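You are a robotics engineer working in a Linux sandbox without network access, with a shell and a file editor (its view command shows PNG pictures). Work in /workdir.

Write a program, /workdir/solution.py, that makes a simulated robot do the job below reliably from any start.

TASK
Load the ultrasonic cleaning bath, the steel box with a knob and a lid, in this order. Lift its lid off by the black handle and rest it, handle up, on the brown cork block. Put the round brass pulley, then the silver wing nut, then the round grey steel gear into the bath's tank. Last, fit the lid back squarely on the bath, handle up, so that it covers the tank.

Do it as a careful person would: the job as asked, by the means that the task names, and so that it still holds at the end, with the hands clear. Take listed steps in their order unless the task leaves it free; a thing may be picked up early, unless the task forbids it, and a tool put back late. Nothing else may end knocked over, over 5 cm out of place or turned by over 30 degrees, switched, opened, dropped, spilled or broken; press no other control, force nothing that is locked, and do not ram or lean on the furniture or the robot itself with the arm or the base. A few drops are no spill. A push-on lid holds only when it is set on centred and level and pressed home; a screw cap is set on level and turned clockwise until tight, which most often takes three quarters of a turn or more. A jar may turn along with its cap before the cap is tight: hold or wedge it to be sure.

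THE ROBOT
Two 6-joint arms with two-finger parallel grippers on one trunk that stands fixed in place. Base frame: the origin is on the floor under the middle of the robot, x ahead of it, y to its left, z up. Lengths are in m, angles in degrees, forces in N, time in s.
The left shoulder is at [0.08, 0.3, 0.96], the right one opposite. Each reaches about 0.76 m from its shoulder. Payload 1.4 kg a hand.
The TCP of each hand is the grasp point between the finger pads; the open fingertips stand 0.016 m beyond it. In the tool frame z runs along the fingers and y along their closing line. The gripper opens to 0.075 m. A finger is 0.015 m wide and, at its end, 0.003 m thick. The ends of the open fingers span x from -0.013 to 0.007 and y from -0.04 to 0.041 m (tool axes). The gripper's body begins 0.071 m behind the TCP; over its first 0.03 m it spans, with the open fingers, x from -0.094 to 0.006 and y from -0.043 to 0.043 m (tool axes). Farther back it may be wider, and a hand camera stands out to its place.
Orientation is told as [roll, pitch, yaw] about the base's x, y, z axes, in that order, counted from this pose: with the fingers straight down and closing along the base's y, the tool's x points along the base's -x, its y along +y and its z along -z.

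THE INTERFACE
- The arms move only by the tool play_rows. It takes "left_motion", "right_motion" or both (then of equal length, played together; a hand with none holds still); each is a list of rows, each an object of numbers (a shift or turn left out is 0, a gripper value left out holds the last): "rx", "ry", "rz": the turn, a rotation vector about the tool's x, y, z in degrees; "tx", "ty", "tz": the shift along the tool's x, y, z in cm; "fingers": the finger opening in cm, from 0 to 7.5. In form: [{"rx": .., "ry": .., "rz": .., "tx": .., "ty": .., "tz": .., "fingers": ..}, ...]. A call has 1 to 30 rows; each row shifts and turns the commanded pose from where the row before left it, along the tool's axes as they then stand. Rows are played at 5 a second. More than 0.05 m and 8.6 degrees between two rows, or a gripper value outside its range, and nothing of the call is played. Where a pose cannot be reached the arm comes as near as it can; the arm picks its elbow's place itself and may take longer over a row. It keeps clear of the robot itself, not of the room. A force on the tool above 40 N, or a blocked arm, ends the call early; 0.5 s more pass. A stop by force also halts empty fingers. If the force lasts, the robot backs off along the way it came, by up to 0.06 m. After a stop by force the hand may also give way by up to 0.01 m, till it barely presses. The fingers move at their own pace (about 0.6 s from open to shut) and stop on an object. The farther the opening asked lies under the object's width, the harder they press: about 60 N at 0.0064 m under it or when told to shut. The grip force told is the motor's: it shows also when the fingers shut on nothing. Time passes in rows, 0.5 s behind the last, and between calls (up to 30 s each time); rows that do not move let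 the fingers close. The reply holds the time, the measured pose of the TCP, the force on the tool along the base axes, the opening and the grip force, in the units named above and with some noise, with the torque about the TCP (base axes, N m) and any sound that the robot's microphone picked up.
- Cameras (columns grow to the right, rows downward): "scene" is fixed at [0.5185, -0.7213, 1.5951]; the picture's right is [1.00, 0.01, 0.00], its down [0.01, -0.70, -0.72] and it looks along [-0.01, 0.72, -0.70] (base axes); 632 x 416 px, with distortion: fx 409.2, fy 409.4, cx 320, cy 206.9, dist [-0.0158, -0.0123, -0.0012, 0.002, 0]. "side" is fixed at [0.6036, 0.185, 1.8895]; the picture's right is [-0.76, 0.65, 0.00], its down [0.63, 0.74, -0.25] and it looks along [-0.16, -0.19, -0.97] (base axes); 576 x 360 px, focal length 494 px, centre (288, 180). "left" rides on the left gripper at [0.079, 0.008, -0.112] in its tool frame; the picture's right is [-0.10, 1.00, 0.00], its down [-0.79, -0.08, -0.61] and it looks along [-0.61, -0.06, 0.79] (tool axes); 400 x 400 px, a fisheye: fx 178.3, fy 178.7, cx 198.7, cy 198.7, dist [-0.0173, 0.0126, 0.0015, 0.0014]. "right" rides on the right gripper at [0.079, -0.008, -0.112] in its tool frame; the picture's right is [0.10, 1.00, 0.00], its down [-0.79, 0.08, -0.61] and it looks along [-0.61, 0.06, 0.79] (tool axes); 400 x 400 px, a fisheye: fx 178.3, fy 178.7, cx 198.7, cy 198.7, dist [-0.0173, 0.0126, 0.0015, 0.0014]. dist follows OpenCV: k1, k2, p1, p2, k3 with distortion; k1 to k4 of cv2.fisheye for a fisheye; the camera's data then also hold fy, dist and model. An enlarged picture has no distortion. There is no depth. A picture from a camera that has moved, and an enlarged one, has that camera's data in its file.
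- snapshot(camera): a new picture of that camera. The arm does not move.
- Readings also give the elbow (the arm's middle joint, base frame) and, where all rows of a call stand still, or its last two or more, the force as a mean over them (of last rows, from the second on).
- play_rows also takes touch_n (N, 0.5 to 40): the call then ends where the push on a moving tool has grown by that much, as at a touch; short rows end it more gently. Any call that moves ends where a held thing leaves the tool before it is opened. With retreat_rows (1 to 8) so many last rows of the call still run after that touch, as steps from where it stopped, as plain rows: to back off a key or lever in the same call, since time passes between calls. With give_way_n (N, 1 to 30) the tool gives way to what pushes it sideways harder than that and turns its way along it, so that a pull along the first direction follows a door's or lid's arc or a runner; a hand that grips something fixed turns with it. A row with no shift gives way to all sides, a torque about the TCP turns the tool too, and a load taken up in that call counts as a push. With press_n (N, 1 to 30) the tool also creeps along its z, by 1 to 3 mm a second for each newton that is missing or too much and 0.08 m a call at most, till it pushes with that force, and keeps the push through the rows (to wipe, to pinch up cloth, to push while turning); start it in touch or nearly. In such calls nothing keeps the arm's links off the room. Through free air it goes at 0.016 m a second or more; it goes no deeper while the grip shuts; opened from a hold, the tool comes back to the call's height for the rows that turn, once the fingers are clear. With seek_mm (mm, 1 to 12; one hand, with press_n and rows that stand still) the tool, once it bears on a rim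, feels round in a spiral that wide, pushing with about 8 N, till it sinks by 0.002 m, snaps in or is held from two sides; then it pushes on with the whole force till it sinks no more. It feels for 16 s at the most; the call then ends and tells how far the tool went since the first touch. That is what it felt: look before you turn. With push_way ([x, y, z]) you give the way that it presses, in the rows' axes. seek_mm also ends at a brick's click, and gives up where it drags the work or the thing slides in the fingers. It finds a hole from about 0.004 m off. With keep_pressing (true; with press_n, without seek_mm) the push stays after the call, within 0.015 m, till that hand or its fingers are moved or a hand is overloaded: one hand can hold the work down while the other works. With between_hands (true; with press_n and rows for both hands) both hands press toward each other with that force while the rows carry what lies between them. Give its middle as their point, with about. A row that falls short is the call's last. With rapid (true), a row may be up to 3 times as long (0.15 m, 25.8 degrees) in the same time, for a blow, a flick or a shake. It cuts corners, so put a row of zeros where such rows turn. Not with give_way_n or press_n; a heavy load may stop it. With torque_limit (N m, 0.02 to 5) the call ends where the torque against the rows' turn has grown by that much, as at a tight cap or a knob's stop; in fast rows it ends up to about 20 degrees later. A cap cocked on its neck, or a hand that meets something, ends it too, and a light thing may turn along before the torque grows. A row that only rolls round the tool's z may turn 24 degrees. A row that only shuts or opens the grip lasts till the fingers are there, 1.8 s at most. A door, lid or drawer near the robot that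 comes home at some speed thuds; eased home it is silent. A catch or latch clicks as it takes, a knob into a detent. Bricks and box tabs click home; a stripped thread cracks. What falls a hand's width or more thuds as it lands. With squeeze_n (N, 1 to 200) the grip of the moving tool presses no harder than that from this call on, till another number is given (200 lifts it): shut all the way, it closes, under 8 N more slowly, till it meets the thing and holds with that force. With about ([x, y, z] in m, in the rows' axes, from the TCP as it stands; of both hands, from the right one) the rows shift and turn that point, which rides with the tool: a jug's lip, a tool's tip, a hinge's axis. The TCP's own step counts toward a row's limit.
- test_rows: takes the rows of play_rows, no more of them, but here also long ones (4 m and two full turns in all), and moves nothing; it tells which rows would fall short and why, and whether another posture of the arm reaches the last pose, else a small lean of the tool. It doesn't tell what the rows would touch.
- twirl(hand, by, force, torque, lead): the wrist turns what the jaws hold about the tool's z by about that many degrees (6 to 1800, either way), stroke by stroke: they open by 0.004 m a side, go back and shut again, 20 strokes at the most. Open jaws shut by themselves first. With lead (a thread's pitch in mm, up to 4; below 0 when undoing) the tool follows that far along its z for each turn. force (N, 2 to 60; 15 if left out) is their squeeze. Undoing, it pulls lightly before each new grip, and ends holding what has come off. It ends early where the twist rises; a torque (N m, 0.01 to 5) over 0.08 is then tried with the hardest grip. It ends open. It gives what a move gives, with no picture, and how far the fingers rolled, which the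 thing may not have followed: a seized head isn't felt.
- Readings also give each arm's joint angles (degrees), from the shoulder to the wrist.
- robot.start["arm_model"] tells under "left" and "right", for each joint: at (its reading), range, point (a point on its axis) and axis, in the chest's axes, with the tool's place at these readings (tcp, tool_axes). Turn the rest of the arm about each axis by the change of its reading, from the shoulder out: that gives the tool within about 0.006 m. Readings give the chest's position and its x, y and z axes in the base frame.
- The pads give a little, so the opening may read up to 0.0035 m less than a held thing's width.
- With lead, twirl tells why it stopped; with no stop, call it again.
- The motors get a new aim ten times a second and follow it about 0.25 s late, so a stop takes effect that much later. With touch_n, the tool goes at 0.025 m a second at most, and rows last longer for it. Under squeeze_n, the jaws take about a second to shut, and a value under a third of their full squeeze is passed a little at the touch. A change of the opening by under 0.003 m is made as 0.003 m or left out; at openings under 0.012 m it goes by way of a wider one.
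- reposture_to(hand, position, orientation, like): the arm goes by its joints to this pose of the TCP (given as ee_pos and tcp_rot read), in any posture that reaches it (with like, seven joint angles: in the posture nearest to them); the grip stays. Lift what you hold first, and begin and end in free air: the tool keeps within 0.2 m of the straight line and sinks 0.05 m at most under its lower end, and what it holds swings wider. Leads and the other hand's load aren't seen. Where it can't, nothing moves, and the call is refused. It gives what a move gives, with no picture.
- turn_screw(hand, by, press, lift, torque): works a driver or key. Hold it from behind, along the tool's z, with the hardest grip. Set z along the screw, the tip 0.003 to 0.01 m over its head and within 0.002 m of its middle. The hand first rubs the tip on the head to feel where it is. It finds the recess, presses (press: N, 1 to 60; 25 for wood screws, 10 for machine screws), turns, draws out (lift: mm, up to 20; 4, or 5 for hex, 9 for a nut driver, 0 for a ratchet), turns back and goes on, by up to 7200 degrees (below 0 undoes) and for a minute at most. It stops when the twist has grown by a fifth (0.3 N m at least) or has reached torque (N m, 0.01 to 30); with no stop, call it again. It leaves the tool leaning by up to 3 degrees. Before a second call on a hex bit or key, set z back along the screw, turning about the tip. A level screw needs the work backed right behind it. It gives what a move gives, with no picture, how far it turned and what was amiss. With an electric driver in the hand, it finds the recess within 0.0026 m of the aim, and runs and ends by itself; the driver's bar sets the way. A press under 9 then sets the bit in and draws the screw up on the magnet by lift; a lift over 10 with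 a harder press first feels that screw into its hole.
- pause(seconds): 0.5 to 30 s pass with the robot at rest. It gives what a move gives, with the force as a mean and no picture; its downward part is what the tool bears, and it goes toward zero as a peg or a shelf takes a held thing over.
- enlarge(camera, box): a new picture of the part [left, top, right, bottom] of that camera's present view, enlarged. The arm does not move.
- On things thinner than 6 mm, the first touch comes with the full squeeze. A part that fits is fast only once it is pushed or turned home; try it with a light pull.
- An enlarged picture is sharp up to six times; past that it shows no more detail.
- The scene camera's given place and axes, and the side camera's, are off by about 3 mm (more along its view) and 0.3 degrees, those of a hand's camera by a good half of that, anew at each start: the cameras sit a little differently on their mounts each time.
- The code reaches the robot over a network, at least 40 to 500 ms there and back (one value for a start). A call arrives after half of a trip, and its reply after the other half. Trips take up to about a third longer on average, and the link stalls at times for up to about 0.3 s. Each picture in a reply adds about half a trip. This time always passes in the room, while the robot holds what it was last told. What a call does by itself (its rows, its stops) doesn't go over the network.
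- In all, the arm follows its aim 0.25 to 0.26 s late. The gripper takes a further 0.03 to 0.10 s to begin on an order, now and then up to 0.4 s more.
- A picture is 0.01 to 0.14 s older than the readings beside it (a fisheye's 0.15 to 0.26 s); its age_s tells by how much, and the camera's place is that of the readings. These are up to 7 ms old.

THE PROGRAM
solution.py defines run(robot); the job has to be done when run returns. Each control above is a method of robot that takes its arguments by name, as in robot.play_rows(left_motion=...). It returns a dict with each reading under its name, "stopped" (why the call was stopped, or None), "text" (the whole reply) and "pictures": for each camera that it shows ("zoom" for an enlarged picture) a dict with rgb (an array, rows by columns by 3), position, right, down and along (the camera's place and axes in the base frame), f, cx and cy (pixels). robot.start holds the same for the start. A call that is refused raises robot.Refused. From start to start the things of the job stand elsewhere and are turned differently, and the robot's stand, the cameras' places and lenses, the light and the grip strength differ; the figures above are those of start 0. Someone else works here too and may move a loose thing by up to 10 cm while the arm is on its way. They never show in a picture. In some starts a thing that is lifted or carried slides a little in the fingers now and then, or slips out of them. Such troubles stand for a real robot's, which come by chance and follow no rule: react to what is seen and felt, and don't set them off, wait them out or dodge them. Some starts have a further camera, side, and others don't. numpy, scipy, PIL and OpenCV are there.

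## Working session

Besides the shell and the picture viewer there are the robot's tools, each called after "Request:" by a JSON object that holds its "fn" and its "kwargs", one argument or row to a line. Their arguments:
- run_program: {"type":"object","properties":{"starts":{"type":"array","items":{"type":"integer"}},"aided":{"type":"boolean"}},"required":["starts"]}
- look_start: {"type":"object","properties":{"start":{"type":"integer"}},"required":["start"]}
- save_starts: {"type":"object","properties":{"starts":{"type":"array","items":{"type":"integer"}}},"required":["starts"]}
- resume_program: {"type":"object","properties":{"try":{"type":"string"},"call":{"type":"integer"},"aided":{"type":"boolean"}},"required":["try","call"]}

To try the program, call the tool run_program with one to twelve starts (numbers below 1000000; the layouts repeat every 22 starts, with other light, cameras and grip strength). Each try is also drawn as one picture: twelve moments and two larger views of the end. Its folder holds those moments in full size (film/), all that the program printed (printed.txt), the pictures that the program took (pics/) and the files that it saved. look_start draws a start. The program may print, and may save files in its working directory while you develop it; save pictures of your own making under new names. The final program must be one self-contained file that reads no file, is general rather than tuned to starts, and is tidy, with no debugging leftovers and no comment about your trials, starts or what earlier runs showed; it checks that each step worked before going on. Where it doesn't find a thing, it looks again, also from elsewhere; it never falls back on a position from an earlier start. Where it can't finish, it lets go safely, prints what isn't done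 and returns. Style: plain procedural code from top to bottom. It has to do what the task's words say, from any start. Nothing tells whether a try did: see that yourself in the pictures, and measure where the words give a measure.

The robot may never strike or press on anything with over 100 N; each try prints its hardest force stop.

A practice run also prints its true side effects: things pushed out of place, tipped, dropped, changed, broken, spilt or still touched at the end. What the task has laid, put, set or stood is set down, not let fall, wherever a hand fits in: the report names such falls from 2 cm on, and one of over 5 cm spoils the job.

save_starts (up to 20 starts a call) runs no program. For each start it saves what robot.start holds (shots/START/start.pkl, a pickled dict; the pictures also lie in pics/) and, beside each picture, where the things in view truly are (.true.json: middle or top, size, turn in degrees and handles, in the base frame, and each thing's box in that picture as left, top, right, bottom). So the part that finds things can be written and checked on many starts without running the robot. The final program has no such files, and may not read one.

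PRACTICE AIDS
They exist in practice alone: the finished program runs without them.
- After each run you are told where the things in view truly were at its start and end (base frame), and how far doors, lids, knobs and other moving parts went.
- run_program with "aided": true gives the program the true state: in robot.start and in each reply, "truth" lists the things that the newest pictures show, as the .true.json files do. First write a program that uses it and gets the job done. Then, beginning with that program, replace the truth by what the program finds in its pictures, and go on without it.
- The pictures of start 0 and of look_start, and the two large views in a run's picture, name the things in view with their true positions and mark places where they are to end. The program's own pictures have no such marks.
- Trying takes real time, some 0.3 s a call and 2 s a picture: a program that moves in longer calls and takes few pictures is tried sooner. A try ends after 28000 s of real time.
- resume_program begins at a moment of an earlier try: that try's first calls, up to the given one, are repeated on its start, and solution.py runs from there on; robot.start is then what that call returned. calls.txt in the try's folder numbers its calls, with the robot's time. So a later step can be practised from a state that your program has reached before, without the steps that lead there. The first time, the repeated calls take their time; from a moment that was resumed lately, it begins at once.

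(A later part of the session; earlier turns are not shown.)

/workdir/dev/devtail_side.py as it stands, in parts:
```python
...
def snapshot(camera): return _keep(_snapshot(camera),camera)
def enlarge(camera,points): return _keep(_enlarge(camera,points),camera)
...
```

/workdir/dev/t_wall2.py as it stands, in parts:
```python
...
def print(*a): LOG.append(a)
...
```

View /workdir/dev/o2.jpg

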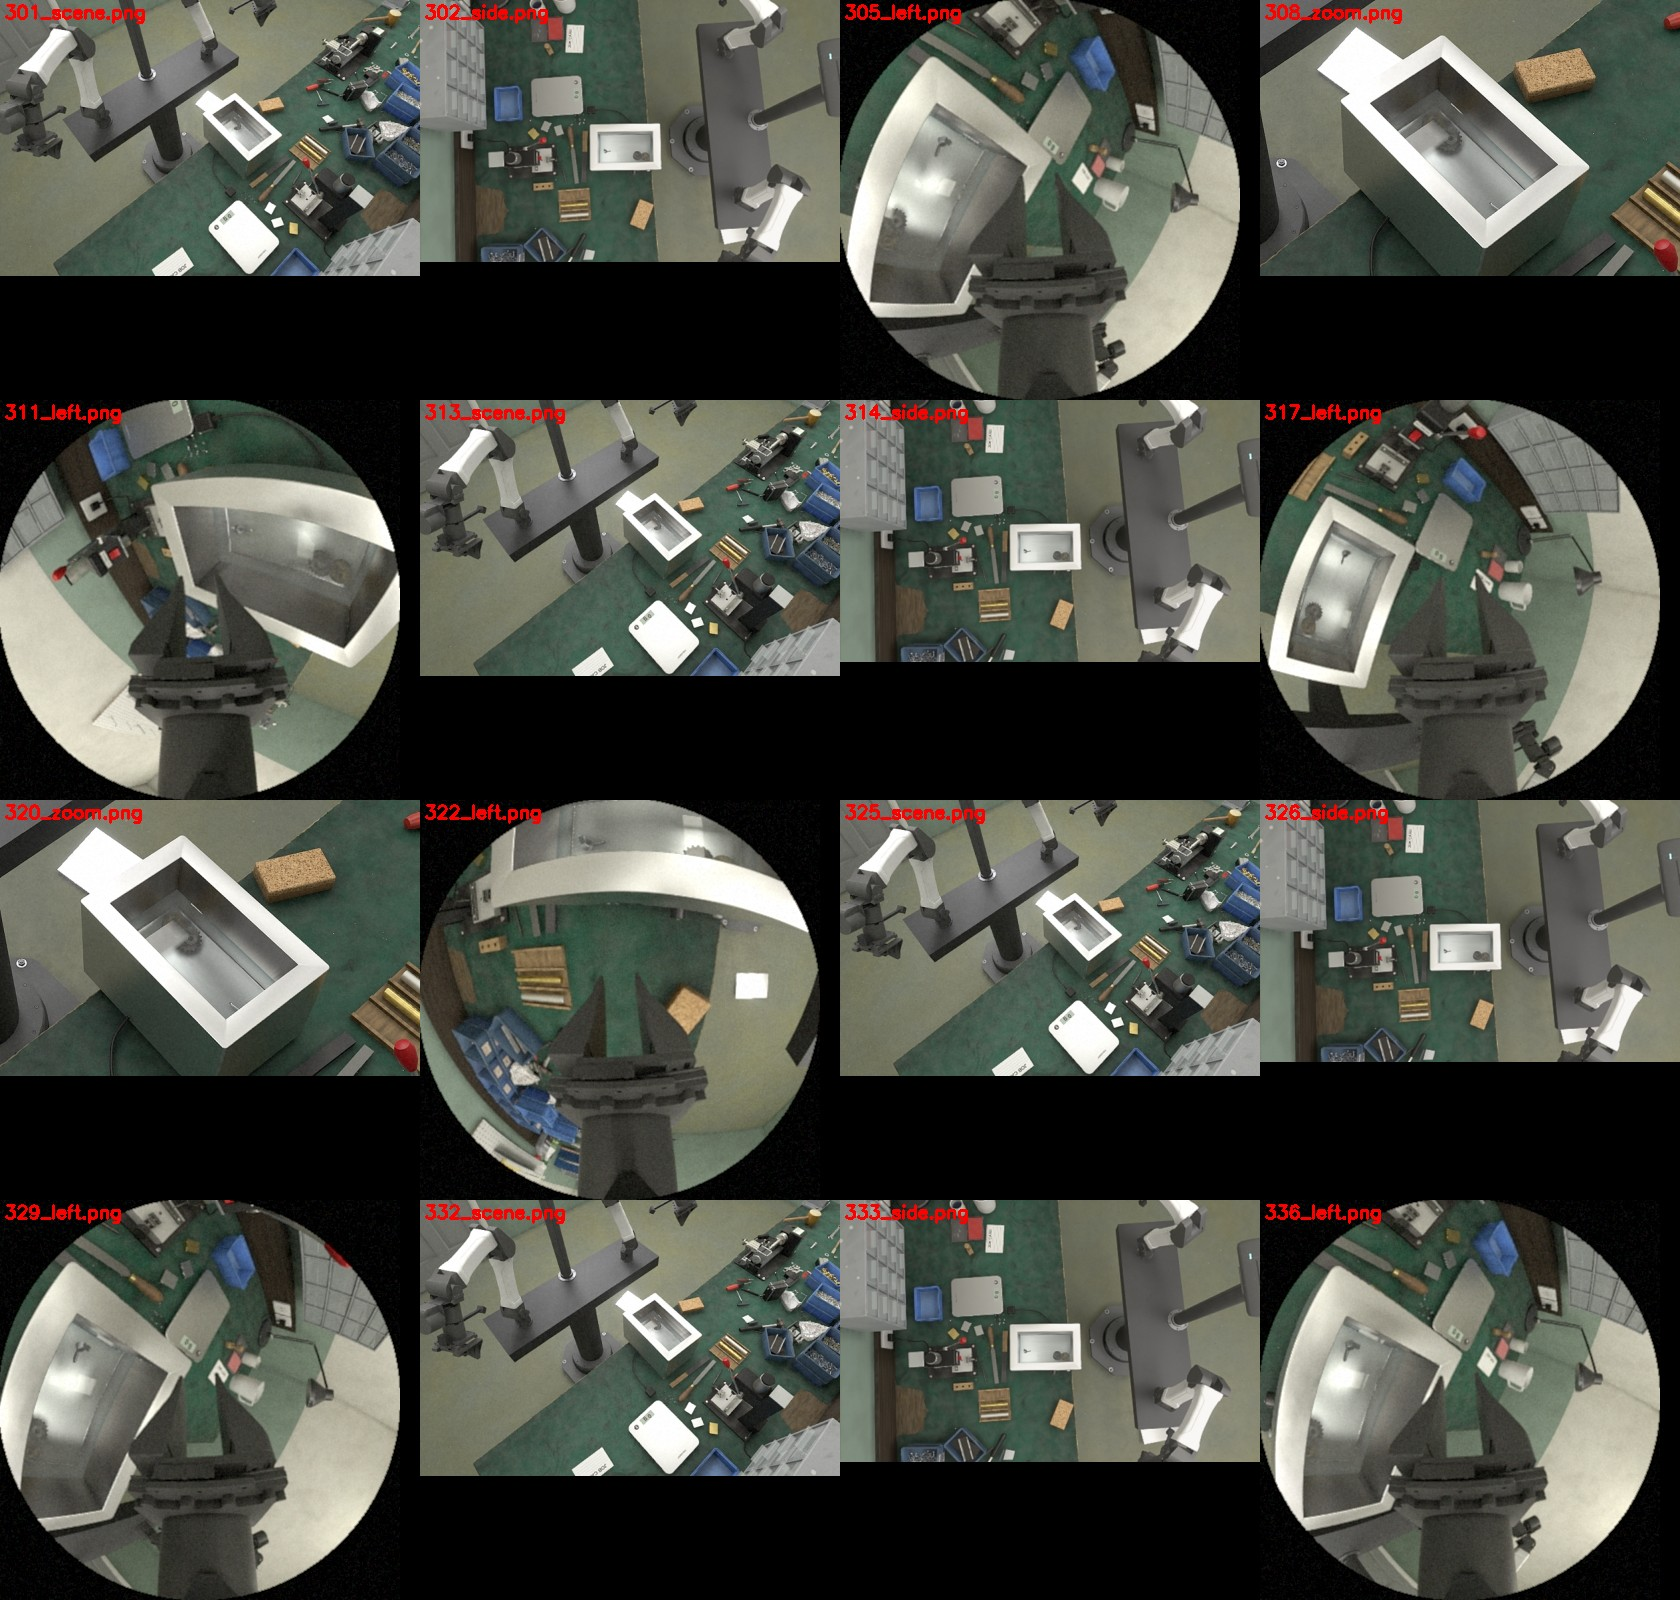

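```bash
cd /workdir; ls runs/044_start291; ls runs/044_start291/pics | sed -n 1,400p | tail -120 | tr '\n' ' '; echo; sed -n 205,235p runs/044_start291/calls.txt; cat runs/044_start291/printed.txt
```

```text
calls.txt
film
film.png
pics
printed.txt
solution.py
077_right.json 077_right.png 080_right.json 080_right.png 082_right.json 082_right.png 085_right.json 085_right.png 087_right.json 087_right.png 090_right.json 090_right.png 092_right.json 092_right.png 094_right.json 094_right.png 098_zoom.json 098_zoom.png 100_right.json 100_right.png 101_zoom.json 101_zoom.png 107_zoom.json 107_zoom.png 128_zoom.json 128_zoom.png 129_right.json 129_right.png 151_zoom.json 151_zoom.png 156_zoom.json 156_zoom.png 158_right.json 158_right.png 159_zoom.json 159_zoom.png 163_zoom.json 163_zoom.png 176_zoom.json 176_zoom.png 177_right.json 177_right.png 198_zoom.json 198_zoom.png 200_zoom.json 200_zoom.png 202_right.json 202_right.png 203_zoom.json 203_zoom.png 208_zoom.json 208_zoom.png 225_zoom.json 225_zoom.png 226_right.json 226_right.png 250_zoom.json 250_zoom.png 252_zoom.json 252_zoom.png 254_left.json 254_left.png 258_left.json 258_left.png 271_zoom.json 271_zoom.png 273_left.json 273_left.png 275_scene.json 275_scene.png 276_side.json 276_side.png 279_left.json 279_left.png 282_zoom.json 282_zoom.png 285_left.json 285_left.png 287_scene.json 287_scene.png 288_side.json 288_side.png 291_left.json 291_left.png 294_zoom.json 294_zoom.png 298_left.json 298_left.png 301_scene.json 301_scene.png 302_side.json 302_side.png 305_left.json 305_left.png 308_zoom.json 308_zoom.png 311_left.json 311_left.png 313_scene.json 313_scene.png 314_side.json 314_side.png 317_left.json 317_left.png 320_zoom.json 320_zoom.png 322_left.json 322_left.png 325_scene.json 325_scene.png 326_side.json 326_side.png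 329_left.json 329_left.png 332_scene.json 332_scene.png 333_side.json 333_side.png 336_left.json 336_left.png 
205 486.9 s play_rows
206 489.5 s play_rows
207 492.7 s play_rows
208 496.6 s play_rows
209 500.8 s play_rows
210 501.1 s enlarge
211 507.4 s play_rows
212 507.7 s enlarge
213 515.0 s play_rows
214 515.3 s snapshot
215 519.5 s play_rows
216 523.9 s play_rows
217 524.3 s snapshot
218 527.8 s play_rows
219 529.4 s play_rows
220 531.5 s play_rows
221 532.7 s play_rows
222 535.9 s play_rows
223 537.0 s reposture_to
224 538.2 s play_rows
225 540.2 s play_rows
226 542.1 s play_rows
227 544.3 s play_rows
228 548.1 s play_rows
229 548.5 s enlarge
230 556.0 s play_rows
231 556.4 s snapshot
232 565.5 s play_rows
233 565.8 s snapshot
234 568.5 s snapshot
235 577.6 s play_rows
Not done: lid back on the bath
```

```bash
cd /workdir; cat src/i_job.py
```

```text
# ---------------------------------------------------------------- handling the lid

def line_to(arm, p, R, count=4):
    """Joint waypoints for a straight run of the hand to a pose."""
    start, start_R = hand_pose(arm)
    share = np.linspace(0, 1, count + 1)[1:, None]
    twist = Rotation.from_matrix(R @ start_R.T).as_rotvec()
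    return inverse(arm, start + share * (p - start), Rotation.from_rotvec(share * twist).as_matrix() @ start_R)


def go_straight(arm, p, R, tolerance=0.002):
    waypoints = line_to(arm, p, R)
    return follow(arm, waypoints, 0.015) and settle(arm, waypoints[-1], tolerance)


def hand_on(lid, grip):
    """The tool's pose when it holds a lid of this pose with this grip."""
    p, R = poses(lid)
    return p + R @ grip[0], R @ grip[1]


def holds_handle(arm):
    return holds(arm, 0.004, 0.014)


def grasp_lid(arm, grip):
    """Close the hand on the handle, unless a last look shows the lid elsewhere. Returns the grip as it came out, or None."""
    lid = world['lid']
    p, R = hand_on(lid, grip)
    set_fingers(arm, LID_OPENING)
    near = inverse(arm, p + stand_off(R)[1], R)
    if not (travel(arm, near) and settle(arm, near, 0.003)):
        return None
    picture = snapshot(arm['name'])
    seen = fit_outline([picture], LID, lid, [0.015, 0.015, 0, 0.06, 0, 0], coarse=0.006)[0]
    handle, handle_score = fit_outline([picture], HANDLE, seen, [0.008, 0.008, 0, 0, 0, 0], coarse=0.004)
    score_here = fit_outline([picture], LID, lid, [0.015, 0.015, 0.008, 0.06, 0, 0], coarse=0.006)[1]
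    score_anywhere = fit_outline([picture], LID, lid, [0.11, 0.11, 0.008, 0.6, 0, 0], first=20000)[1]
    print('  near lid', (seen - lid)[:4] * [1000, 1000, 1000, 57.3], round(score_here, 2), round(score_anywhere, 2), (handle - lid)[:2] * 1000, round(handle_score, 2))  # DEV
    if handle_score < 0.12 or score_anywhere > score_here + 0.04:
        return None
    across = R[:, 1] * ((handle - lid)[:3] @ R[:, 1])
    lid, p = lid + np.r_[across, 0, 0, 0], p + across
    if go_straight(arm, p + stand_off(R)[0], R) and go_straight(arm, p, R, 0.0015):
        set_fingers(arm, 0)
        print('  grip', opening(arm), (hand_pose(arm)[0] - p) @ R * 1000)  # DEV
        if holds_handle(arm):
            (hand_p, hand_R), (lid_p, lid_R) = hand_pose(arm), poses(lid)
            hand_p = hand_p - R[:, 1] * ((hand_p - p) @ R[:, 1])
            return lid_R.T @ (hand_p - lid_p), lid_R.T @ hand_R
    release_lid(arm)
    return None


def release_lid(arm):
    set_fingers(arm, LID_OPENING)
    p, R = hand_pose(arm)
    for shift in stand_off(R):
        go_straight(arm, p + shift, R, 0.005)


def carry_lid(arm, grip, target):
    """Carry the gripped lid over and rest it at the target. False if it leaves the hand, is held up or meets nothing there."""
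    way = carry_poses(world['lid'], target[None])[0]
    for stage in (way[1:7], way[7:13], np.linspace(way[12], target + [0, 0, 0.012, 0, 0, 0], 6)[1:]):
        q = inverse(arm, *hand_on(stage, grip))
        arrived = (follow(arm, q, 0.025) or holds_handle(arm)) and settle(arm, q[-1], 0.003)
        p, R = hand_pose(arm)
        R = R @ grip[1].T
        world['lid'] = np.r_[p - R @ grip[0], stage[-1, 3] + Rotation.from_matrix(R @ poses(stage[-1])[1].T).as_rotvec()[2], 0, 0]
        print('  carry', opening(arm), round(miss(arm, q[-1]) * 1000, 1))  # DEV
        watch('carry', stage[-1], arm)  # DEV
        if not (arrived and holds_handle(arm)):
            return False
    follow(arm, [inverse(arm, *hand_on(target, grip))], 0.005)
    world['lid'] = target
    return touch_down(arm, 0.02)


def move_lid(arm, support, spare):
    """Take the lid from where it lies and rest it on the support. Failing that, put it back or down, and return False."""
    source = world['lid']
    plan = plan_lid(arm, source, support, spare)
    grip = plan and grasp_lid(arm, plan[0])
    if not grip:
        return False
    placed = carry_lid(arm, grip, plan[1])
    if not placed and holds_handle(arm):
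        if not carry_lid(arm, grip, source) and holds_handle(arm):
            touch_down(arm, 0.25)
    if not holds_handle(arm):
        world['lid'][2] = BATH_TOP if np.linalg.norm((world['lid'] - world['bath'])[:2]) < 0.1 else BLOCK_TOP
    release_lid(arm)
    return placed


def lid_onto_block(arm):
    """True once the lid is seen to lie level at the block's height and the bath is seen open."""
    closed = world['lid']
    for _ in range(6):
        block = find_block(arm)
        if block is not None:
            watch('block', block, arm)  # DEV
            move_lid(arm, block + [0, 0, LID_THICKNESS, 0, 0, 0], (0.04, 0.015))
        elif world['lid'][2] < BLOCK_TOP + 0.08:
            move_lid(arm, closed, (0, 0))
        else:
            return False
        lid = find_lid(arm)
        watch('found', world['lid'], arm)  # DEV
        if lid is None:
            return False
        if abs(lid[2] - BLOCK_TOP) < 0.01 and not lid[4:].any():
            is_open = find_open_bath(closed - [0, 0, LID_THICKNESS, 0, 0, 0])
            world['lid offset'] = np.clip(0.75 * (closed - world['bath'])[:2], -0.01, 0.01)
            return is_open
    return False


def slide_lid(arm, seat):
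    """Slide the lid, which lies on the bath, the last millimetres to its seat."""
    lid = world['lid']
    plan = plan_lid(arm, lid, seat, (0, 0))
    if plan and grasp_lid(arm, plan[0]):
        (p, R), twist = hand_pose(arm), turn(Z, seat[3] - lid[3])
        go_straight(arm, seat[:3] + twist @ (p - lid[:3]), twist @ R, 0.0012)
        world['lid'] = seat
        release_lid(arm)


def lid_onto_bath(arm):
    """True once the lid is seen to sit squarely on the bath, as it sat before."""
    find_open_bath(world['bath'])
    seat, off = world['bath'] + np.r_[world['lid offset'], LID_THICKNESS, 0, 0, 0], np.inf
    placed = False
    for attempt in range(8):
        if off < 0.02:
            slide_lid(arm, seat)
        elif find_lid(arm) is not None:
            watch('found', world['lid'], arm)  # DEV
            placed = move_lid(arm, seat, (0, 0))
        else:
            return False
        park(arm)
        lid, score = refit(LID, seat, 0.03)
        print('  seat', (lid - seat)[:4] * [1000, 1000, 1000, 57.3], round(score, 2))  # DEV
        off = np.linalg.norm((lid - seat)[:4] * [1, 1, 0, 0.12]) if placed and score > 0.25 else np.inf
        if off < 0.02:
            world['lid'] = lid
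        if off < 0.004 + 0.0005 * attempt:
            return True
    return False


# ---------------------------------------------------------------- handling the parts

def pick(arm, name, above):
    """Lift a part that a camera has just seen from above. Returns where it is in the tool's axes, or None."""
    part = world['parts'][name]
    pose, plan = part['pose'], plan_pick(arm, name, part)
    if plan is None:
        return None
    p, R = plan
    world['tried'].append(R)
    set_fingers(arm, pick_opening(part))
    near = inverse(arm, p + 0.045 * Z, R)
    if not (travel(arm, near, 0.025) and settle(arm, near, 0.003)):
        return None
    picture = enlarge(arm['name'], around(pose, 0.03, 0.015))
    found = [] if picture is None else patches(picture, pose[:3], 0.05)
    found = [patch for patch in found
             if patch['area'] > 0.4 * part['area'] and off_ray(pose[:3], picture['position'], patch['pose'][:3]) < 0.014]
    print('  near', [((q['pose'] - pose)[:2] * 1000, q['area']) for q in found])  # DEV
    watch('near', pose, arm, name)  # DEV
    if not found:
        return None
    seen = cross_rays(pose, (above, picture['position']), (pose[:3], max(found, key=lambda patch: patch['area'])['pose'][:3]))
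    print('  crossed', (seen - pose)[:3] * 1000)  # DEV
    p = p + (seen - pose)[:3] * [1, 1, 0]
    go_straight(arm, p + 0.028 * Z, R)
    go_straight(arm, p + 0.007 * Z, R, 0.0015)
    touch_down(arm, 0.02)
    low_p, low_R = hand_pose(arm)
    held = low_R.T @ (np.r_[seen[:2], low_p[2] - p[2] + pose[2]] - low_p) * [1, 0, 1]
    set_fingers(arm, 0)
    world['handled'].add(name)
    print('  grip', opening(arm), world['reading'][arm['name'] + '_grasp_force'], (low_p - p) * 1000, held * 1000)  # DEV
    if not holds(arm, most=part['size'][1] + 0.005):
        set_fingers(arm, pick_opening(part))
    go_straight(arm, p + 0.05 * Z, R, 0.006)
    watch('lifted', pose, arm, name, held)  # DEV
    return held if holds(arm) else None


def carry_part(arm, held, goal):
    return travel(arm, goal, 0.025, np.r_[held, 0.02][None], 0.035) and settle(arm, goal, 0.003) and holds(arm)


def set_down(arm, name, held, part):
    """Rest the held part on the bench, as part tells, and let go of it. False if it isn't brought there."""
    plan = plan_pick(arm, name, part)
    if not (plan and carry_part(arm, held, inverse(arm, plan[0] + 0.045 * Z, plan[1]))):
        return False
    p, R = plan
    go_straight(arm, p + 0.012 * Z, R)
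    touch_down(arm, 0.025)
    set_fingers(arm, pick_opening(part))
    go_straight(arm, p + 0.05 * Z, R, 0.006)
    return True


def bath_is_in_place(arm):
    """Whether the reference camera and the hand's camera together show the rim where it should be."""
    bath = world['bath']
    pictures = [enlarge(world['reference'], around(bath, 0.27)), snapshot(arm['name'])]
    seen, score = fit_outline(pictures, RIM, bath, [0.11, 0.11, 0, 0.4, 0, 0], first=20000)
    print('  in place', (seen - bath)[:4] * [1000, 1000, 1000, 57.3], round(score, 2))  # DEV
    return score < 0.15 or np.linalg.norm((seen - bath)[:4] * [1, 1, 0, 0.1]) < 0.012


def lower_into_tank(arm, held):
    """Carry a part to the tank's floor and let go there. False if that didn't come about."""
    ways = (plan_tank(arm, held, opening(arm))[0] for _ in range(3))
    way = next((way for way in ways if way is not None), None)
    if way is None or not (carry_part(arm, held, way[0]) and bath_is_in_place(arm)):
        return False
    depth, on_track = 0, True
    while on_track and depth < 15:
        watch('tank', world['bath'], arm, world['waiting'][0], held)  # DEV
        depth += 3
        on_track = follow(arm, way[depth - 2:depth + 1], 0.012) and miss(arm, way[depth]) < 0.014
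        if on_track:
            settle(arm, way[depth], 0.004, tries=3)
        on_track = on_track and holds(arm) and miss(arm, way[depth]) < 0.01
        print('  down', depth, round(miss(arm, way[depth]) * 1000, 1), opening(arm), world['reading'][arm['name'] + '_contact_force'])  # DEV
    if on_track:
        p, R = hand_pose(arm)
        follow(arm, [inverse(arm, p - np.clip((p + R @ held)[2] - TANK_FLOOR - 0.014, 0, 0.008) * Z, R)], 0.005)
        print('  crept', (hand_pose(arm)[0] - p) * 1000, world['reading'][arm['name'] + '_contact_force'])  # DEV
        watch('bottom', world['bath'], arm, world['waiting'][0], held)  # DEV
        set_fingers(arm, opening(arm) + 0.008)
    for depth in range(depth - 3, -1, -3):
        follow(arm, way[depth:depth + 3][::-1], 0.015)
        settle(arm, way[depth], 0.004, tries=2)
    return on_track


def rate_tank_reach(arm):
    """Note how well an arm gets into the tank. At a near tie the right arm, on the parts' side, comes first."""
    way, rating = plan_tank(arm, 0.009 * Z, 0.033)
    arm['reaches tank'], arm['tank rating'] = way is not None, rating - 0.002 * arm['side']


def take_turn(arm):
    """Put the other arm out of the way, and see that this one knows its errors."""
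    if not all(park(other) for other in world['arms'].values() if other is not arm):
        return False
    if not arm['calibrated'] and calibrate(arm, RIM, world['bath']):
        rate_tank_reach(arm)
    return arm['calibrated']


def arms_for(name):
    """The arms, best first: those that can take the part where it was last seen, then by how well they get into the tank."""
    known = world['parts'].get(name)
    return sorted(world['arms'].values(),
                  key=lambda arm: (known is not None and plan_pick(arm, name, known) is None, -arm['tank rating']))


def fetch(name):
    """Find the part and lift it with the first arm that can. Returns that arm and where it holds the part, or None."""
    for _ in range(6):
        for arm in arms_for(name):
            above = find_part(arm, name) if take_turn(arm) else None
            if above is not None:
                break
        else:
            return None
        held = pick(arm, name, above)
        if held is not None:
            world['tried'].clear()
            return arm, held
    return None


def load(name):
    """Get a part into the tank, by way of the bench if the arm that can fetch it doesn't reach the tank."""
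    watcher = max(arms_for(name), key=lambda arm: arm['reaches tank'])
    view = plan_view(watcher, tank_floor()[10::99, 10::193].reshape(-1, 3), 0.32) if take_turn(watcher) else None
    before, let_go = look_into_tank(watcher, view), False
    for _ in range(6):
        fetched = fetch(name)
        if fetched is None:
            break
        (arm, held), part = fetched, world['parts'].pop(name)
        if arm['reaches tank']:
            let_go = lower_into_tank(arm, held)
        else:
            part = find_shared_spot(arm, name, part) or part
        on_bench = holds(arm) and any(set_down(arm, name, held, part) for _ in range(2))
        if holds(arm):
            return False
        last_place = np.r_[hand_pose(arm)[0][:2], part['pose'][2:]]
        spot = None if on_bench or not take_turn(watcher) else newcomer(before, look_into_tank(watcher, view))
        if spot is not None:
            watch('in', np.r_[spot, 0, 0, 0], arm, name)  # DEV
            world['loaded'].append(spot)
            return True
        world['parts'][name] = dict(part, pose=last_place)
        if on_bench and arm['reaches tank']:
            find_open_bath(world['bath'])
    return let_go


# ---------------------------------------------------------------- the job

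def do_job(todo):
    """Take the steps in their order, and strike each off the list once it is seen to be done."""
    left, arms = world['arms']['left'], world['arms'].values()
    lid = find_closed_bath()
    if lid is None:
        return
    world['bath'] = world['lid'] = lid
    if not all(map(park, arms)):
        return
    world['bath'] = world['lid'] = refit(LID, lid, 0.04)[0]
    watch('closed', world['lid'], left)  # DEV
    if not (calibrate(left, LID, world['lid']) and lid_onto_block(left)):
        return
    todo.pop(0)

    for arm in arms:
        rate_tank_reach(arm)
    middle = bench_spots()[0]
    pictures = fixed_pictures(around(middle, 0.3))
    note_parts([patch for picture in pictures for patch in patches(hide_bath(picture), middle, 0.3)], 2.2)
    for name in PARTS:
        print(name)  # DEV
        if not load(name):
            return
        world['waiting'].remove(name)
        world['parts'].pop(name, None)
        todo.pop(0)

    print('lid back')  # DEV
    if take_turn(left) and lid_onto_bath(left):
        todo.pop(0)


def withdraw(arm):
    """Rest whatever the hand still holds on what lies below it, let go, and take the arm out of the way."""
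    if holds(arm) and touch_down(arm, 0.3):
        set_fingers(arm, opening(arm) + 0.015)
        p, R = hand_pose(arm)
        go_straight(arm, p + 0.05 * Z, R, 0.006)
    if 'bath' in world:
        park(arm)


def run(robot):
    world.clear()
    world.update(robot=robot, reading=robot.start, arms={}, parts={}, waiting=list(PARTS), handled=set(), tried=[], loaded=[])
    for name, side in (('left', 1), ('right', -1)):
        arm = dict(name=name, side=side, base=SHOULDERS[name], error=ERROR_MEAN, heading=np.zeros(6), calibrated=False)
        world['arms'][name], arm['aim'] = arm, read_joints(arm)
        prepare(robot.start['pictures'][name], arm)
    world['fixed'] = [camera for camera in robot.start['pictures'] if camera not in world['arms']]
    todo = ['lid on the cork block', *(name + ' in the tank' for name in PARTS), 'lid back on the bath']
    try:
        do_job(todo)
    except robot.Refused as refusal:
        print('Refused:', refusal)
    for arm in world['arms'].values():
        withdraw(arm)
    print('Not done: ' + ', '.join(todo) if todo else 'Done.')
```

```bash
cd /workdir; python3 - <<'E'
from PIL import Image
import glob
fs=['252_zoom','254_left','258_left','271_zoom','273_left','275_scene']
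ims=[Image.open(f'runs/044_start291/pics/{f}.png').convert('RGB') for f in fs]
W=3*520;H=2*520
o=Image.new('RGB',(W,H))
for i,im in enumerate(ims):
    s=520/max(im.size); im=im.resize((int(im.width*s),int(im.height*s)))
    o.paste(im,((i%3)*520,(i//3)*520))
o.save('dev/o.jpg',quality=88)
E
cat src/e_move.py
```

```text
# ---------------------------------------------------------------- moving

def read_pose(arm):
    """The tool's position and axes as the motors read them."""
    position, angles = (world['reading'][arm['name'] + key] for key in ('_ee_pos', '_tcp_rot'))
    return np.array(position), Rotation.from_euler('xyz', angles, degrees=True).as_matrix() @ DOWN


def read_joints(arm):
    return inverse(dict(arm, base=SHOULDERS[arm['name']]), *read_pose(arm))


def true_joints(arm):
    q = read_joints(arm)
    return q + joint_error(arm, q, arm['error'])


def hand_pose(arm):
    """Where the tool truly is."""
    return forward(arm, true_joints(arm))[:2]


def opening(arm):
    return world['reading'][arm['name'] + '_gripper_width']


def holds(arm, least=0.0012, most=0.045):
    """Whether the fingers press on something of a width between these two."""
    return least < opening(arm) < most and world['reading'][arm['name'] + '_grasp_force'] > 5


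def take_aim(arm, aim):
    """Give the arm a known aim again, since a stop or a row that falls short leaves it unknown."""
    p, R, _ = forward(dict(arm, base=SHOULDERS[arm['name']]), aim)
    angles = Rotation.from_matrix(R @ DOWN).as_euler('xyz', degrees=True)
    try:
        world['reading'] = world['robot'].reposture_to(hand=arm['name'], position=p.tolist(), orientation=angles.tolist(),
                                                       like=np.insert(np.degrees(aim), 2, 0).tolist())
        arm['aim'] = aim
    except world['robot'].Refused:
        print('STOP aim')  # DEV
        arm['aim'], arm['heading'] = read_joints(arm), np.zeros(6)


def play(arm, rows, aim):
    """Play rows that leave the arm with this aim. False if they are stopped, refused or fall short."""
    lead = np.clip(arm['aim'] - read_joints(arm), -0.02, 0.02)
    for k in range(0, len(rows), 30):
        try:
            world['reading'] = world['robot'].play_rows(**{arm['name'] + '_motion': rows[k:k + 30]})
            stopped = world['reading']['stopped'] or any('out of reach' in key for key in world['reading'])
        except world['robot'].Refused as refusal:
            stopped = str(refusal)
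        if stopped:
            print('STOP', stopped, np.degrees(read_joints(arm)), opening(arm))  # DEV
            take_aim(arm, read_joints(arm) + lead)
            return False
    arm['aim'] = aim
    return True


def aim_along(arm, aims, pace):
    """Lead the arm's aim through these joint settings, by about pace metres a row."""
    q = between(np.array([arm['aim'], *aims]), 40)
    p, R, _ = forward(arm, np.vstack([arm['aim'], q]))
    turns = Rotation.from_matrix(flip(R[:-1]) @ R[1:]).magnitude()
    effort = np.r_[0, np.cumsum(np.maximum(np.linalg.norm(np.diff(p, axis=0), axis=1), 0.33 * turns) + 1e-9)]
    time = np.linspace(0, 1, int(1.6 * effort[-1] / pace) + 4)
    marks = effort[-1] * (time - 0.6 * np.sin(2 * np.pi * time) / (2 * np.pi))
    p, R, _ = forward(arm, np.array([np.interp(marks, effort, angles) for angles in np.vstack([arm['aim'], q]).T]).T)
    shifts = np.einsum('nji,nj->ni', R[:-1], np.diff(p, axis=0)) * 100
    turns = Rotation.from_matrix(flip(R[:-1]) @ R[1:]).as_rotvec(degrees=True)
    rows = [dict(zip(('tx', 'ty', 'tz', 'rx', 'ry', 'rz'), row)) for row in np.c_[shifts, turns].tolist()]
    return play(arm, rows + [{'tx': 0.0}], aims[-1])


def follow(arm, waypoints, pace=0.046):
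    """Move through true joint settings, aiming ahead of each joint by what its friction and the load take."""
    here = read_joints(arm)
    lead, aims = np.clip(arm['aim'] - here, -0.07, 0.07), []
    for waypoint in waypoints:
        goal = waypoint - joint_error(arm, waypoint - arm['error'][:6], arm['error'])
        heading = np.where(np.abs(goal - here) > 0.002, np.sign(goal - here), arm['heading'])
        lead = lead + FRICTION * (heading - arm['heading'])
        aims += [here + 0.1 * (goal - here) + lead, goal + lead]
        here, arm['heading'] = goal, heading
    return aim_along(arm, aims, pace)


def miss(arm, goal):
    """How far the hand is from a goal: at the fingertips or, where that is more, at the gripper's body."""
    p, R, _ = forward(arm, np.array([true_joints(arm), goal]))
    points = place(np.array([[0, 0, 0.01], [-0.044, 0.03, -0.06], [-0.044, -0.03, -0.06]]), p, R)
    return np.linalg.norm(points[0] - points[1], axis=1).max()


def settle(arm, goal, tolerance=0.002, pace=0.012, tries=7):
    """Go to a goal nearby and correct, ever more softly, until the readings show the hand there."""
    for share in 0.9 * 0.85 ** np.arange(tries):
        if miss(arm, goal) < tolerance or not follow(arm, [share * goal + (1 - share) * true_joints(arm)], pace):
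            break
    return miss(arm, goal) < tolerance + 0.003


def relax(arm):
    """Aim at where the arm stands, so that it neither pushes nor lifts."""
    arm['heading'] = np.zeros(6)
    aim_along(arm, [read_joints(arm)], 0.006)


def touch_down(arm, depth):
    """Lower the hand until something bears it, by depth at the most, and leave it resting there."""
    p, R, _ = forward(arm, read_joints(arm))
    borne = False
    for drop in np.arange(0.015, depth + 0.015, 0.005):
        aim_along(arm, [inverse(arm, p - drop * Z, R)], 0.006)
        borne = forward(arm, read_joints(arm))[0][2] - (p[2] - drop) > 0.0135
        if borne:
            break
    print('  touch', borne, round(drop, 3), (forward(arm, read_joints(arm))[0] - p) * 1000, world['reading'][arm['name'] + '_contact_force'])  # DEV
    relax(arm)
    return borne


def set_fingers(arm, width):
    play(arm, [{'fingers': 100 * min(width, 0.075)}], arm['aim'])


def travel(arm, goal, margin=0.03, carried=np.zeros((0, 4)), pace=0.046):
    """Go to a goal by a way that is clear for the arm and for the carried balls."""
    margin += 0 if arm['calibrated'] else 0.025
    path = route(arm, true_joints(arm), goal, np.vstack([hand_balls(opening(arm)), carried]), obstacles(BENCH + 0.025), margin)
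    if path and len(carried): _p = forward(arm, between(np.array([true_joints(arm), *path]), 30))[0] * 1000; print('  route', len(path), 'x', _p[0, 0].round(), _p[:, 0].min().round(), 'edge', round(world['bath'][0] * 1000 - 150), 'top', _p[:, 2].max().round(), 'y', _p[[0, -1], 1], _p[:, 1].min().round(), _p[:, 1].max().round())  # DEV
    return path is not None and follow(arm, path, pace)


def park(arm):
    return np.abs(true_joints(arm) - PARKED).max() < 0.2 or travel(arm, PARKED)
```

View /workdir/dev/o.jpg

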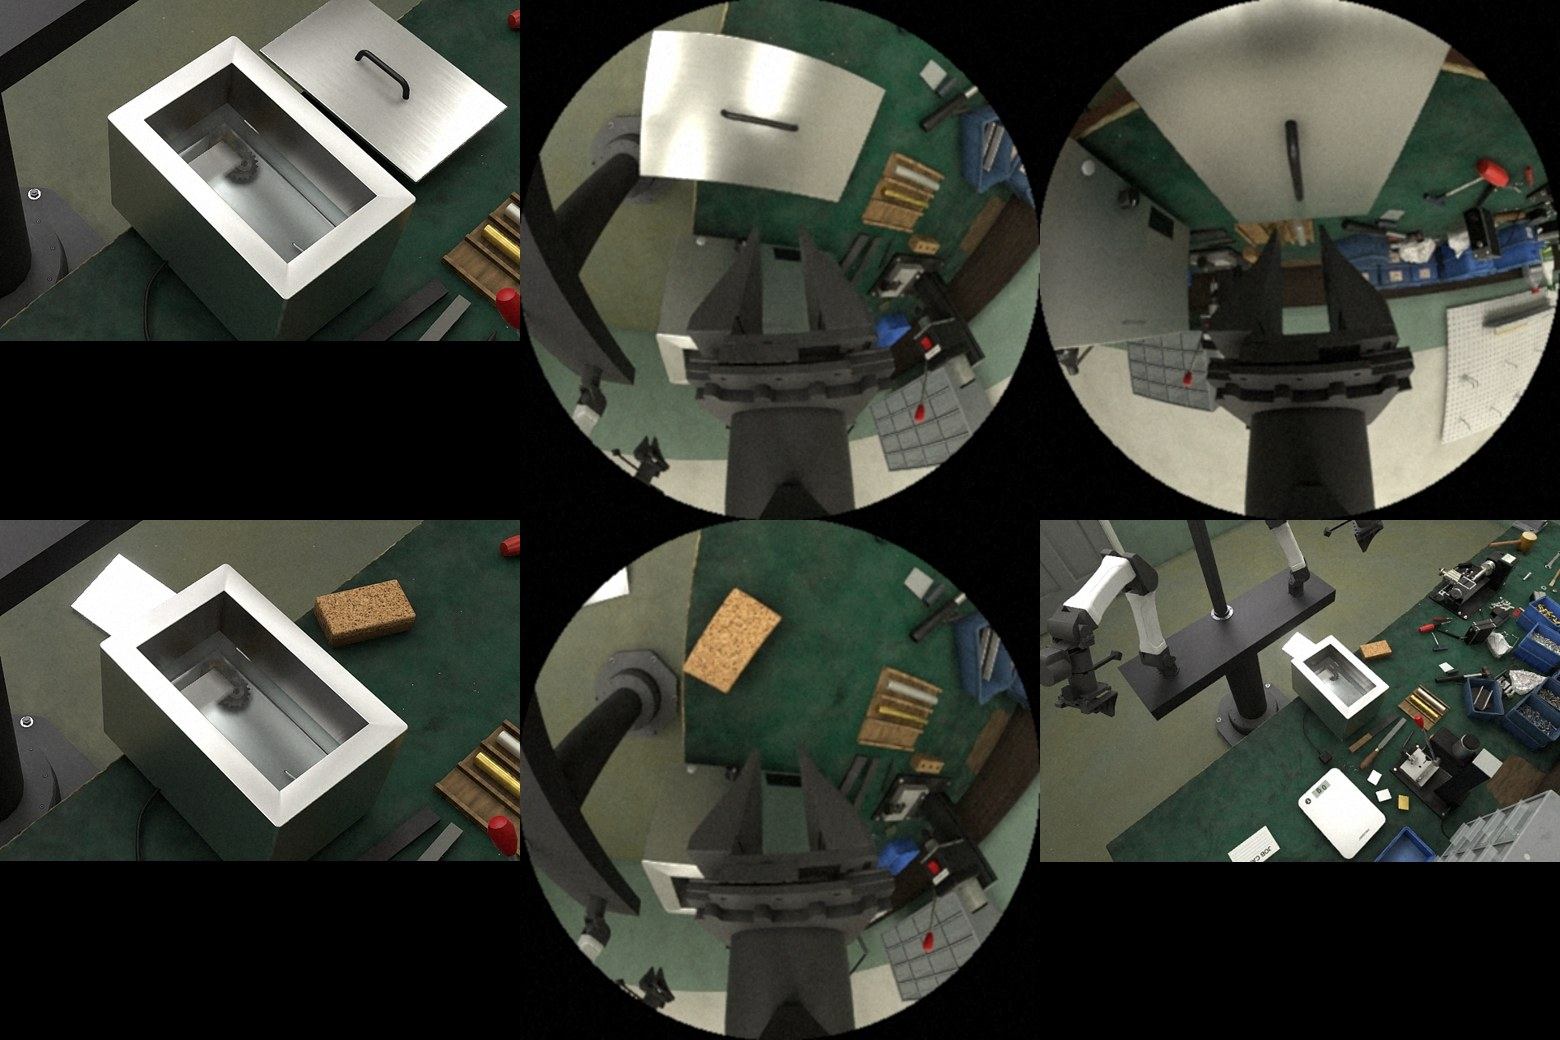

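```bash
cd /workdir; cat > solution.py <<'E'
def run(robot):
    s = robot.start
    print({k: v for k, v in s.items() if k.startswith('left') or k in ('stopped', 'time_s')})
    print([k for k in s if not k.startswith(('left', 'right'))])
    print([t for t in s.get('truth', []) if 'lid' in str(t)])
    r = robot.enlarge(camera='scene', box=[300, 60, 500, 220])
    print([t for t in r.get('truth', []) if 'lid' in str(t)])
    r = robot.snapshot(camera='left')
    r = robot.snapshot(camera='side')
    print([t for t in r.get('truth', []) if 'lid' in str(t)])
E
```

```text
(no output)
```

Request:
{"fn": "resume_program", "kwargs": {
  "try": "044_start291",
  "call": 222,
  "aided": true
}}

```text
start 291: the program ran to its end; ended at 538 s after 3 calls; force stops 0; side effects: bath lid on the floor; bath lid was dropped, not set down; picture: runs/045_start291/film.png
truly, at the start (base frame, m): bath lid middle [0.513, 0.092, 0.976], turned 177.0 degrees; sanding block middle [0.463, 0.355, 0.795], turned -116.0 degrees; brass pulley middle [0.634, -0.351, 0.79], turned 116.0 degrees; wing nut middle [0.47, -0.168, 0.79], turned 141.0 degrees; steel gear middle [0.527, -0.247, 0.789], turned -94.0 degrees; ultrasonic bath middle [0.512, 0.08, 0.87], turned 177.0 degrees; ultrasonic bath power button middle [0.423, 0.176, 0.806], slid to -0.0 (shut 0.0, open 0.002); ultrasonic bath timer knob middle [0.484, 0.178, 0.812], turned to 0.0 degrees (shut 0.0, open 270.0); bath cord middle [0.534, -0.07, 0.798]; bath plug middle [0.649, -0.1, 0.8], turned -90.0 degrees; digital scale tare button middle [0.709, -0.23, 0.799], slid to -0.0 (shut 0.0, open 0.002); job card middle [0.705, -0.435, 0.781], turned -96.0 degrees; large screwdriver middle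 [0.544, 0.643, 0.792], turned -112.0 degrees; t-handle key middle [0.595, 0.585, 0.784], turned -35.0 degrees; brass bar middle [0.745, 0.296, 0.791], turned 86.0 degrees; aluminium bar middle [0.745, 0.339, 0.791], turned 87.0 degrees
truly, at the end (base frame, m): bath lid middle [-0.174, 0.564, 0.013], turned 7.0 degrees; sanding block middle [0.464, 0.355, 0.795], turned -116.0 degrees; bath top [0.512, 0.08, 0.84], turned 177.0 degrees; ultrasonic bath middle [0.512, 0.08, 0.87], turned 177.0 degrees; ultrasonic bath timer knob middle [0.484, 0.178, 0.812], turned to 0.0 degrees (shut 0.0, open 270.0); ultrasonic bath power button middle [0.423, 0.176, 0.806], slid to -0.0 (shut 0.0, open 0.002); large screwdriver middle [0.544, 0.643, 0.792], turned -112.0 degrees; t-handle key middle [0.595, 0.585, 0.784], turned -35.0 degrees; sheet offcut middle [0.696, 0.505, 0.781], turned -90.0 degrees; aluminium bar middle [0.745, 0.339, 0.791], turned 87.0 degrees; brass bar middle [0.745, 0.296, 0.791], turned 86.0 degrees; bar tray middle [0.745, 0.297, 0.785], turned -90.0 degrees; spacer tube middle [0.726, 0.502, 0.787], turned -117.0 degrees; black lever middle [0.605, 0.652, 0.787], turned -162.0 degrees; socket screw middle [0.589, 0.664, 0.783], turned 71.0 degrees; emery stick middle [0.691, 0.095, 0.785], turned 85.0 degrees
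truly, parts that move: ultrasonic bath power button slides from 0 (shut) to 2 (open) mm: -0 at the start, -0 to -0 on the way, -0 at the end; ultrasonic bath timer knob turns from 0 (shut) to 270 (open) degrees: 0 at the start, 0 to 0 on the way, 0 at the end; digital scale tare button slides from 0 (shut) to 2 (open) mm: -0 at the start, -0 to -0 on the way, -0 at the end; feed handwheel turns from 0 (shut) to 360 (open) degrees: 0 at the start, 0 to 0 on the way, 0 at the end; tailstock handwheel turns from 0 (shut) to 360 (open) degrees: -0 at the start, -0 to -0 on the way, -0 at the end; drill lever turns from 0 (shut) to 72 (open) degrees: -0 at the start, -0 to -0 on the way, -0 at the end; drill switch turns from 0 (shut) to 24 (open) degrees: 0 at the start, 0 to 0 on the way, 0 at the end; drill quill slides from 0 (shut) to 36 (open) mm: -0 at the start, -0 to -0 on the way, -0 at the end
{'stopped': 'stopped in row 10 (left hand): the held thing left the tool; the commanded pose is now the measured one', 'time_s': 535.9, 'left_ee_pos': [0.4664, 0.3568, 0.9571], 'left_tcp_rot': [-0.1, -38.9, -4.3], 'left_contact_force': [0.2, 0.5, 0.5], 'left_moment': [-0.01, -0.03, -0.04], 'left_gripper_width': 0.0, 'left_grasp_force': 42.7, 'left_joint angles': [-10.5, 6.4, 0.0, 108.8, 26.9, 80.7, -11.6], 'left_elbow': [0.108, 0.309, 1.2219], "left joints allow a turn about the tool's z of": [110.0, -130.0]}
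['stopped', 'text', 'time_s', 'chest position', 'chest axes', 'heard', 'stopped in row 10 (left hand)', 'truth', 'pictures', 'arm_model']
[{'name': 'bath lid', 'centre': [-0.126, 0.555, 0.035], 'size': [0.262, 0.168, 0.031], 'yaw': -1.0, 'tilt': 163, 'foot_top_z': [-0.02, 0.089], 'handles': [[-0.123, 0.555, 0.025]]}, {'name': 'ultrasonic bath power button', 'centre': [0.423, 0.176, 0.806], 'handles': [[0.423, 0.177, 0.806]], 'moves': 'slides', 'axis': [-0.06, -1.0, 0.0], 'now': -0.0, 'shut_open': [0.0, 0.002]}]
[{'name': 'bath lid', 'centre': [-0.175, 0.566, 0.016], 'size': [0.262, 0.168, 0.031], 'yaw': 7.0, 'tilt': 172, 'foot_top_z': [-0.013, 0.045], 'handles': [[-0.175, 0.568, 0.006]]}, {'name': 'ultrasonic bath power button', 'centre': [0.423, 0.176, 0.806], 'handles': [[0.423, 0.177, 0.806]], 'moves': 'slides', 'axis': [-0.06, -1.0, 0.0], 'now': -0.0, 'shut_open': [0.0, 0.002]}]
[{'name': 'bath lid', 'centre': [-0.174, 0.564, 0.013], 'size': [0.262, 0.168, 0.031], 'yaw': 7.0, 'tilt': 167, 'foot_top_z': [-0.025, 0.051], 'handles': [[-0.175, 0.566, 0.003]]}, {'name': 'ultrasonic bath power button', 'centre': [0.423, 0.176, 0.806], 'handles': [[0.423, 0.177, 0.806]], 'moves': 'slides', 'axis': [-0.06, -1.0, 0.0], 'now': -0.0, 'shut_open': [0.0, 0.002]}]
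```

```bash
cd /workdir; cat > solution.py <<'E'
import numpy as np
from scipy.spatial.transform import Rotation
DOWN = np.diag([-1., 1, -1])
def show(r):
    lid = [t for t in r.get('truth', []) if t['name'] == 'bath lid']
    print(r['time_s'], r['stopped'], r['left_ee_pos'], r['left_tcp_rot'], r['left_gripper_width'], r['left_grasp_force'], r['left_contact_force'],
          [(t['centre'], t['yaw'], t.get('tilt'), t['handles']) for t in lid])
def run(robot):
    s = robot.start
    show(s)
    R = Rotation.from_euler('xyz', s['left_tcp_rot'], degrees=True).as_matrix() @ DOWN
    up = R.T @ [0, 0, 1.0]
    show(robot.snapshot(camera='left'))
    for k in range(9):
        r = robot.play_rows(left_motion=[dict(tx=up[0], ty=up[1], tz=up[2])] * 2)
        show(robot.snapshot(camera='left'))
        if r['stopped']:
            print(r['stopped'])
            break
E
```

```text
(no output)
```

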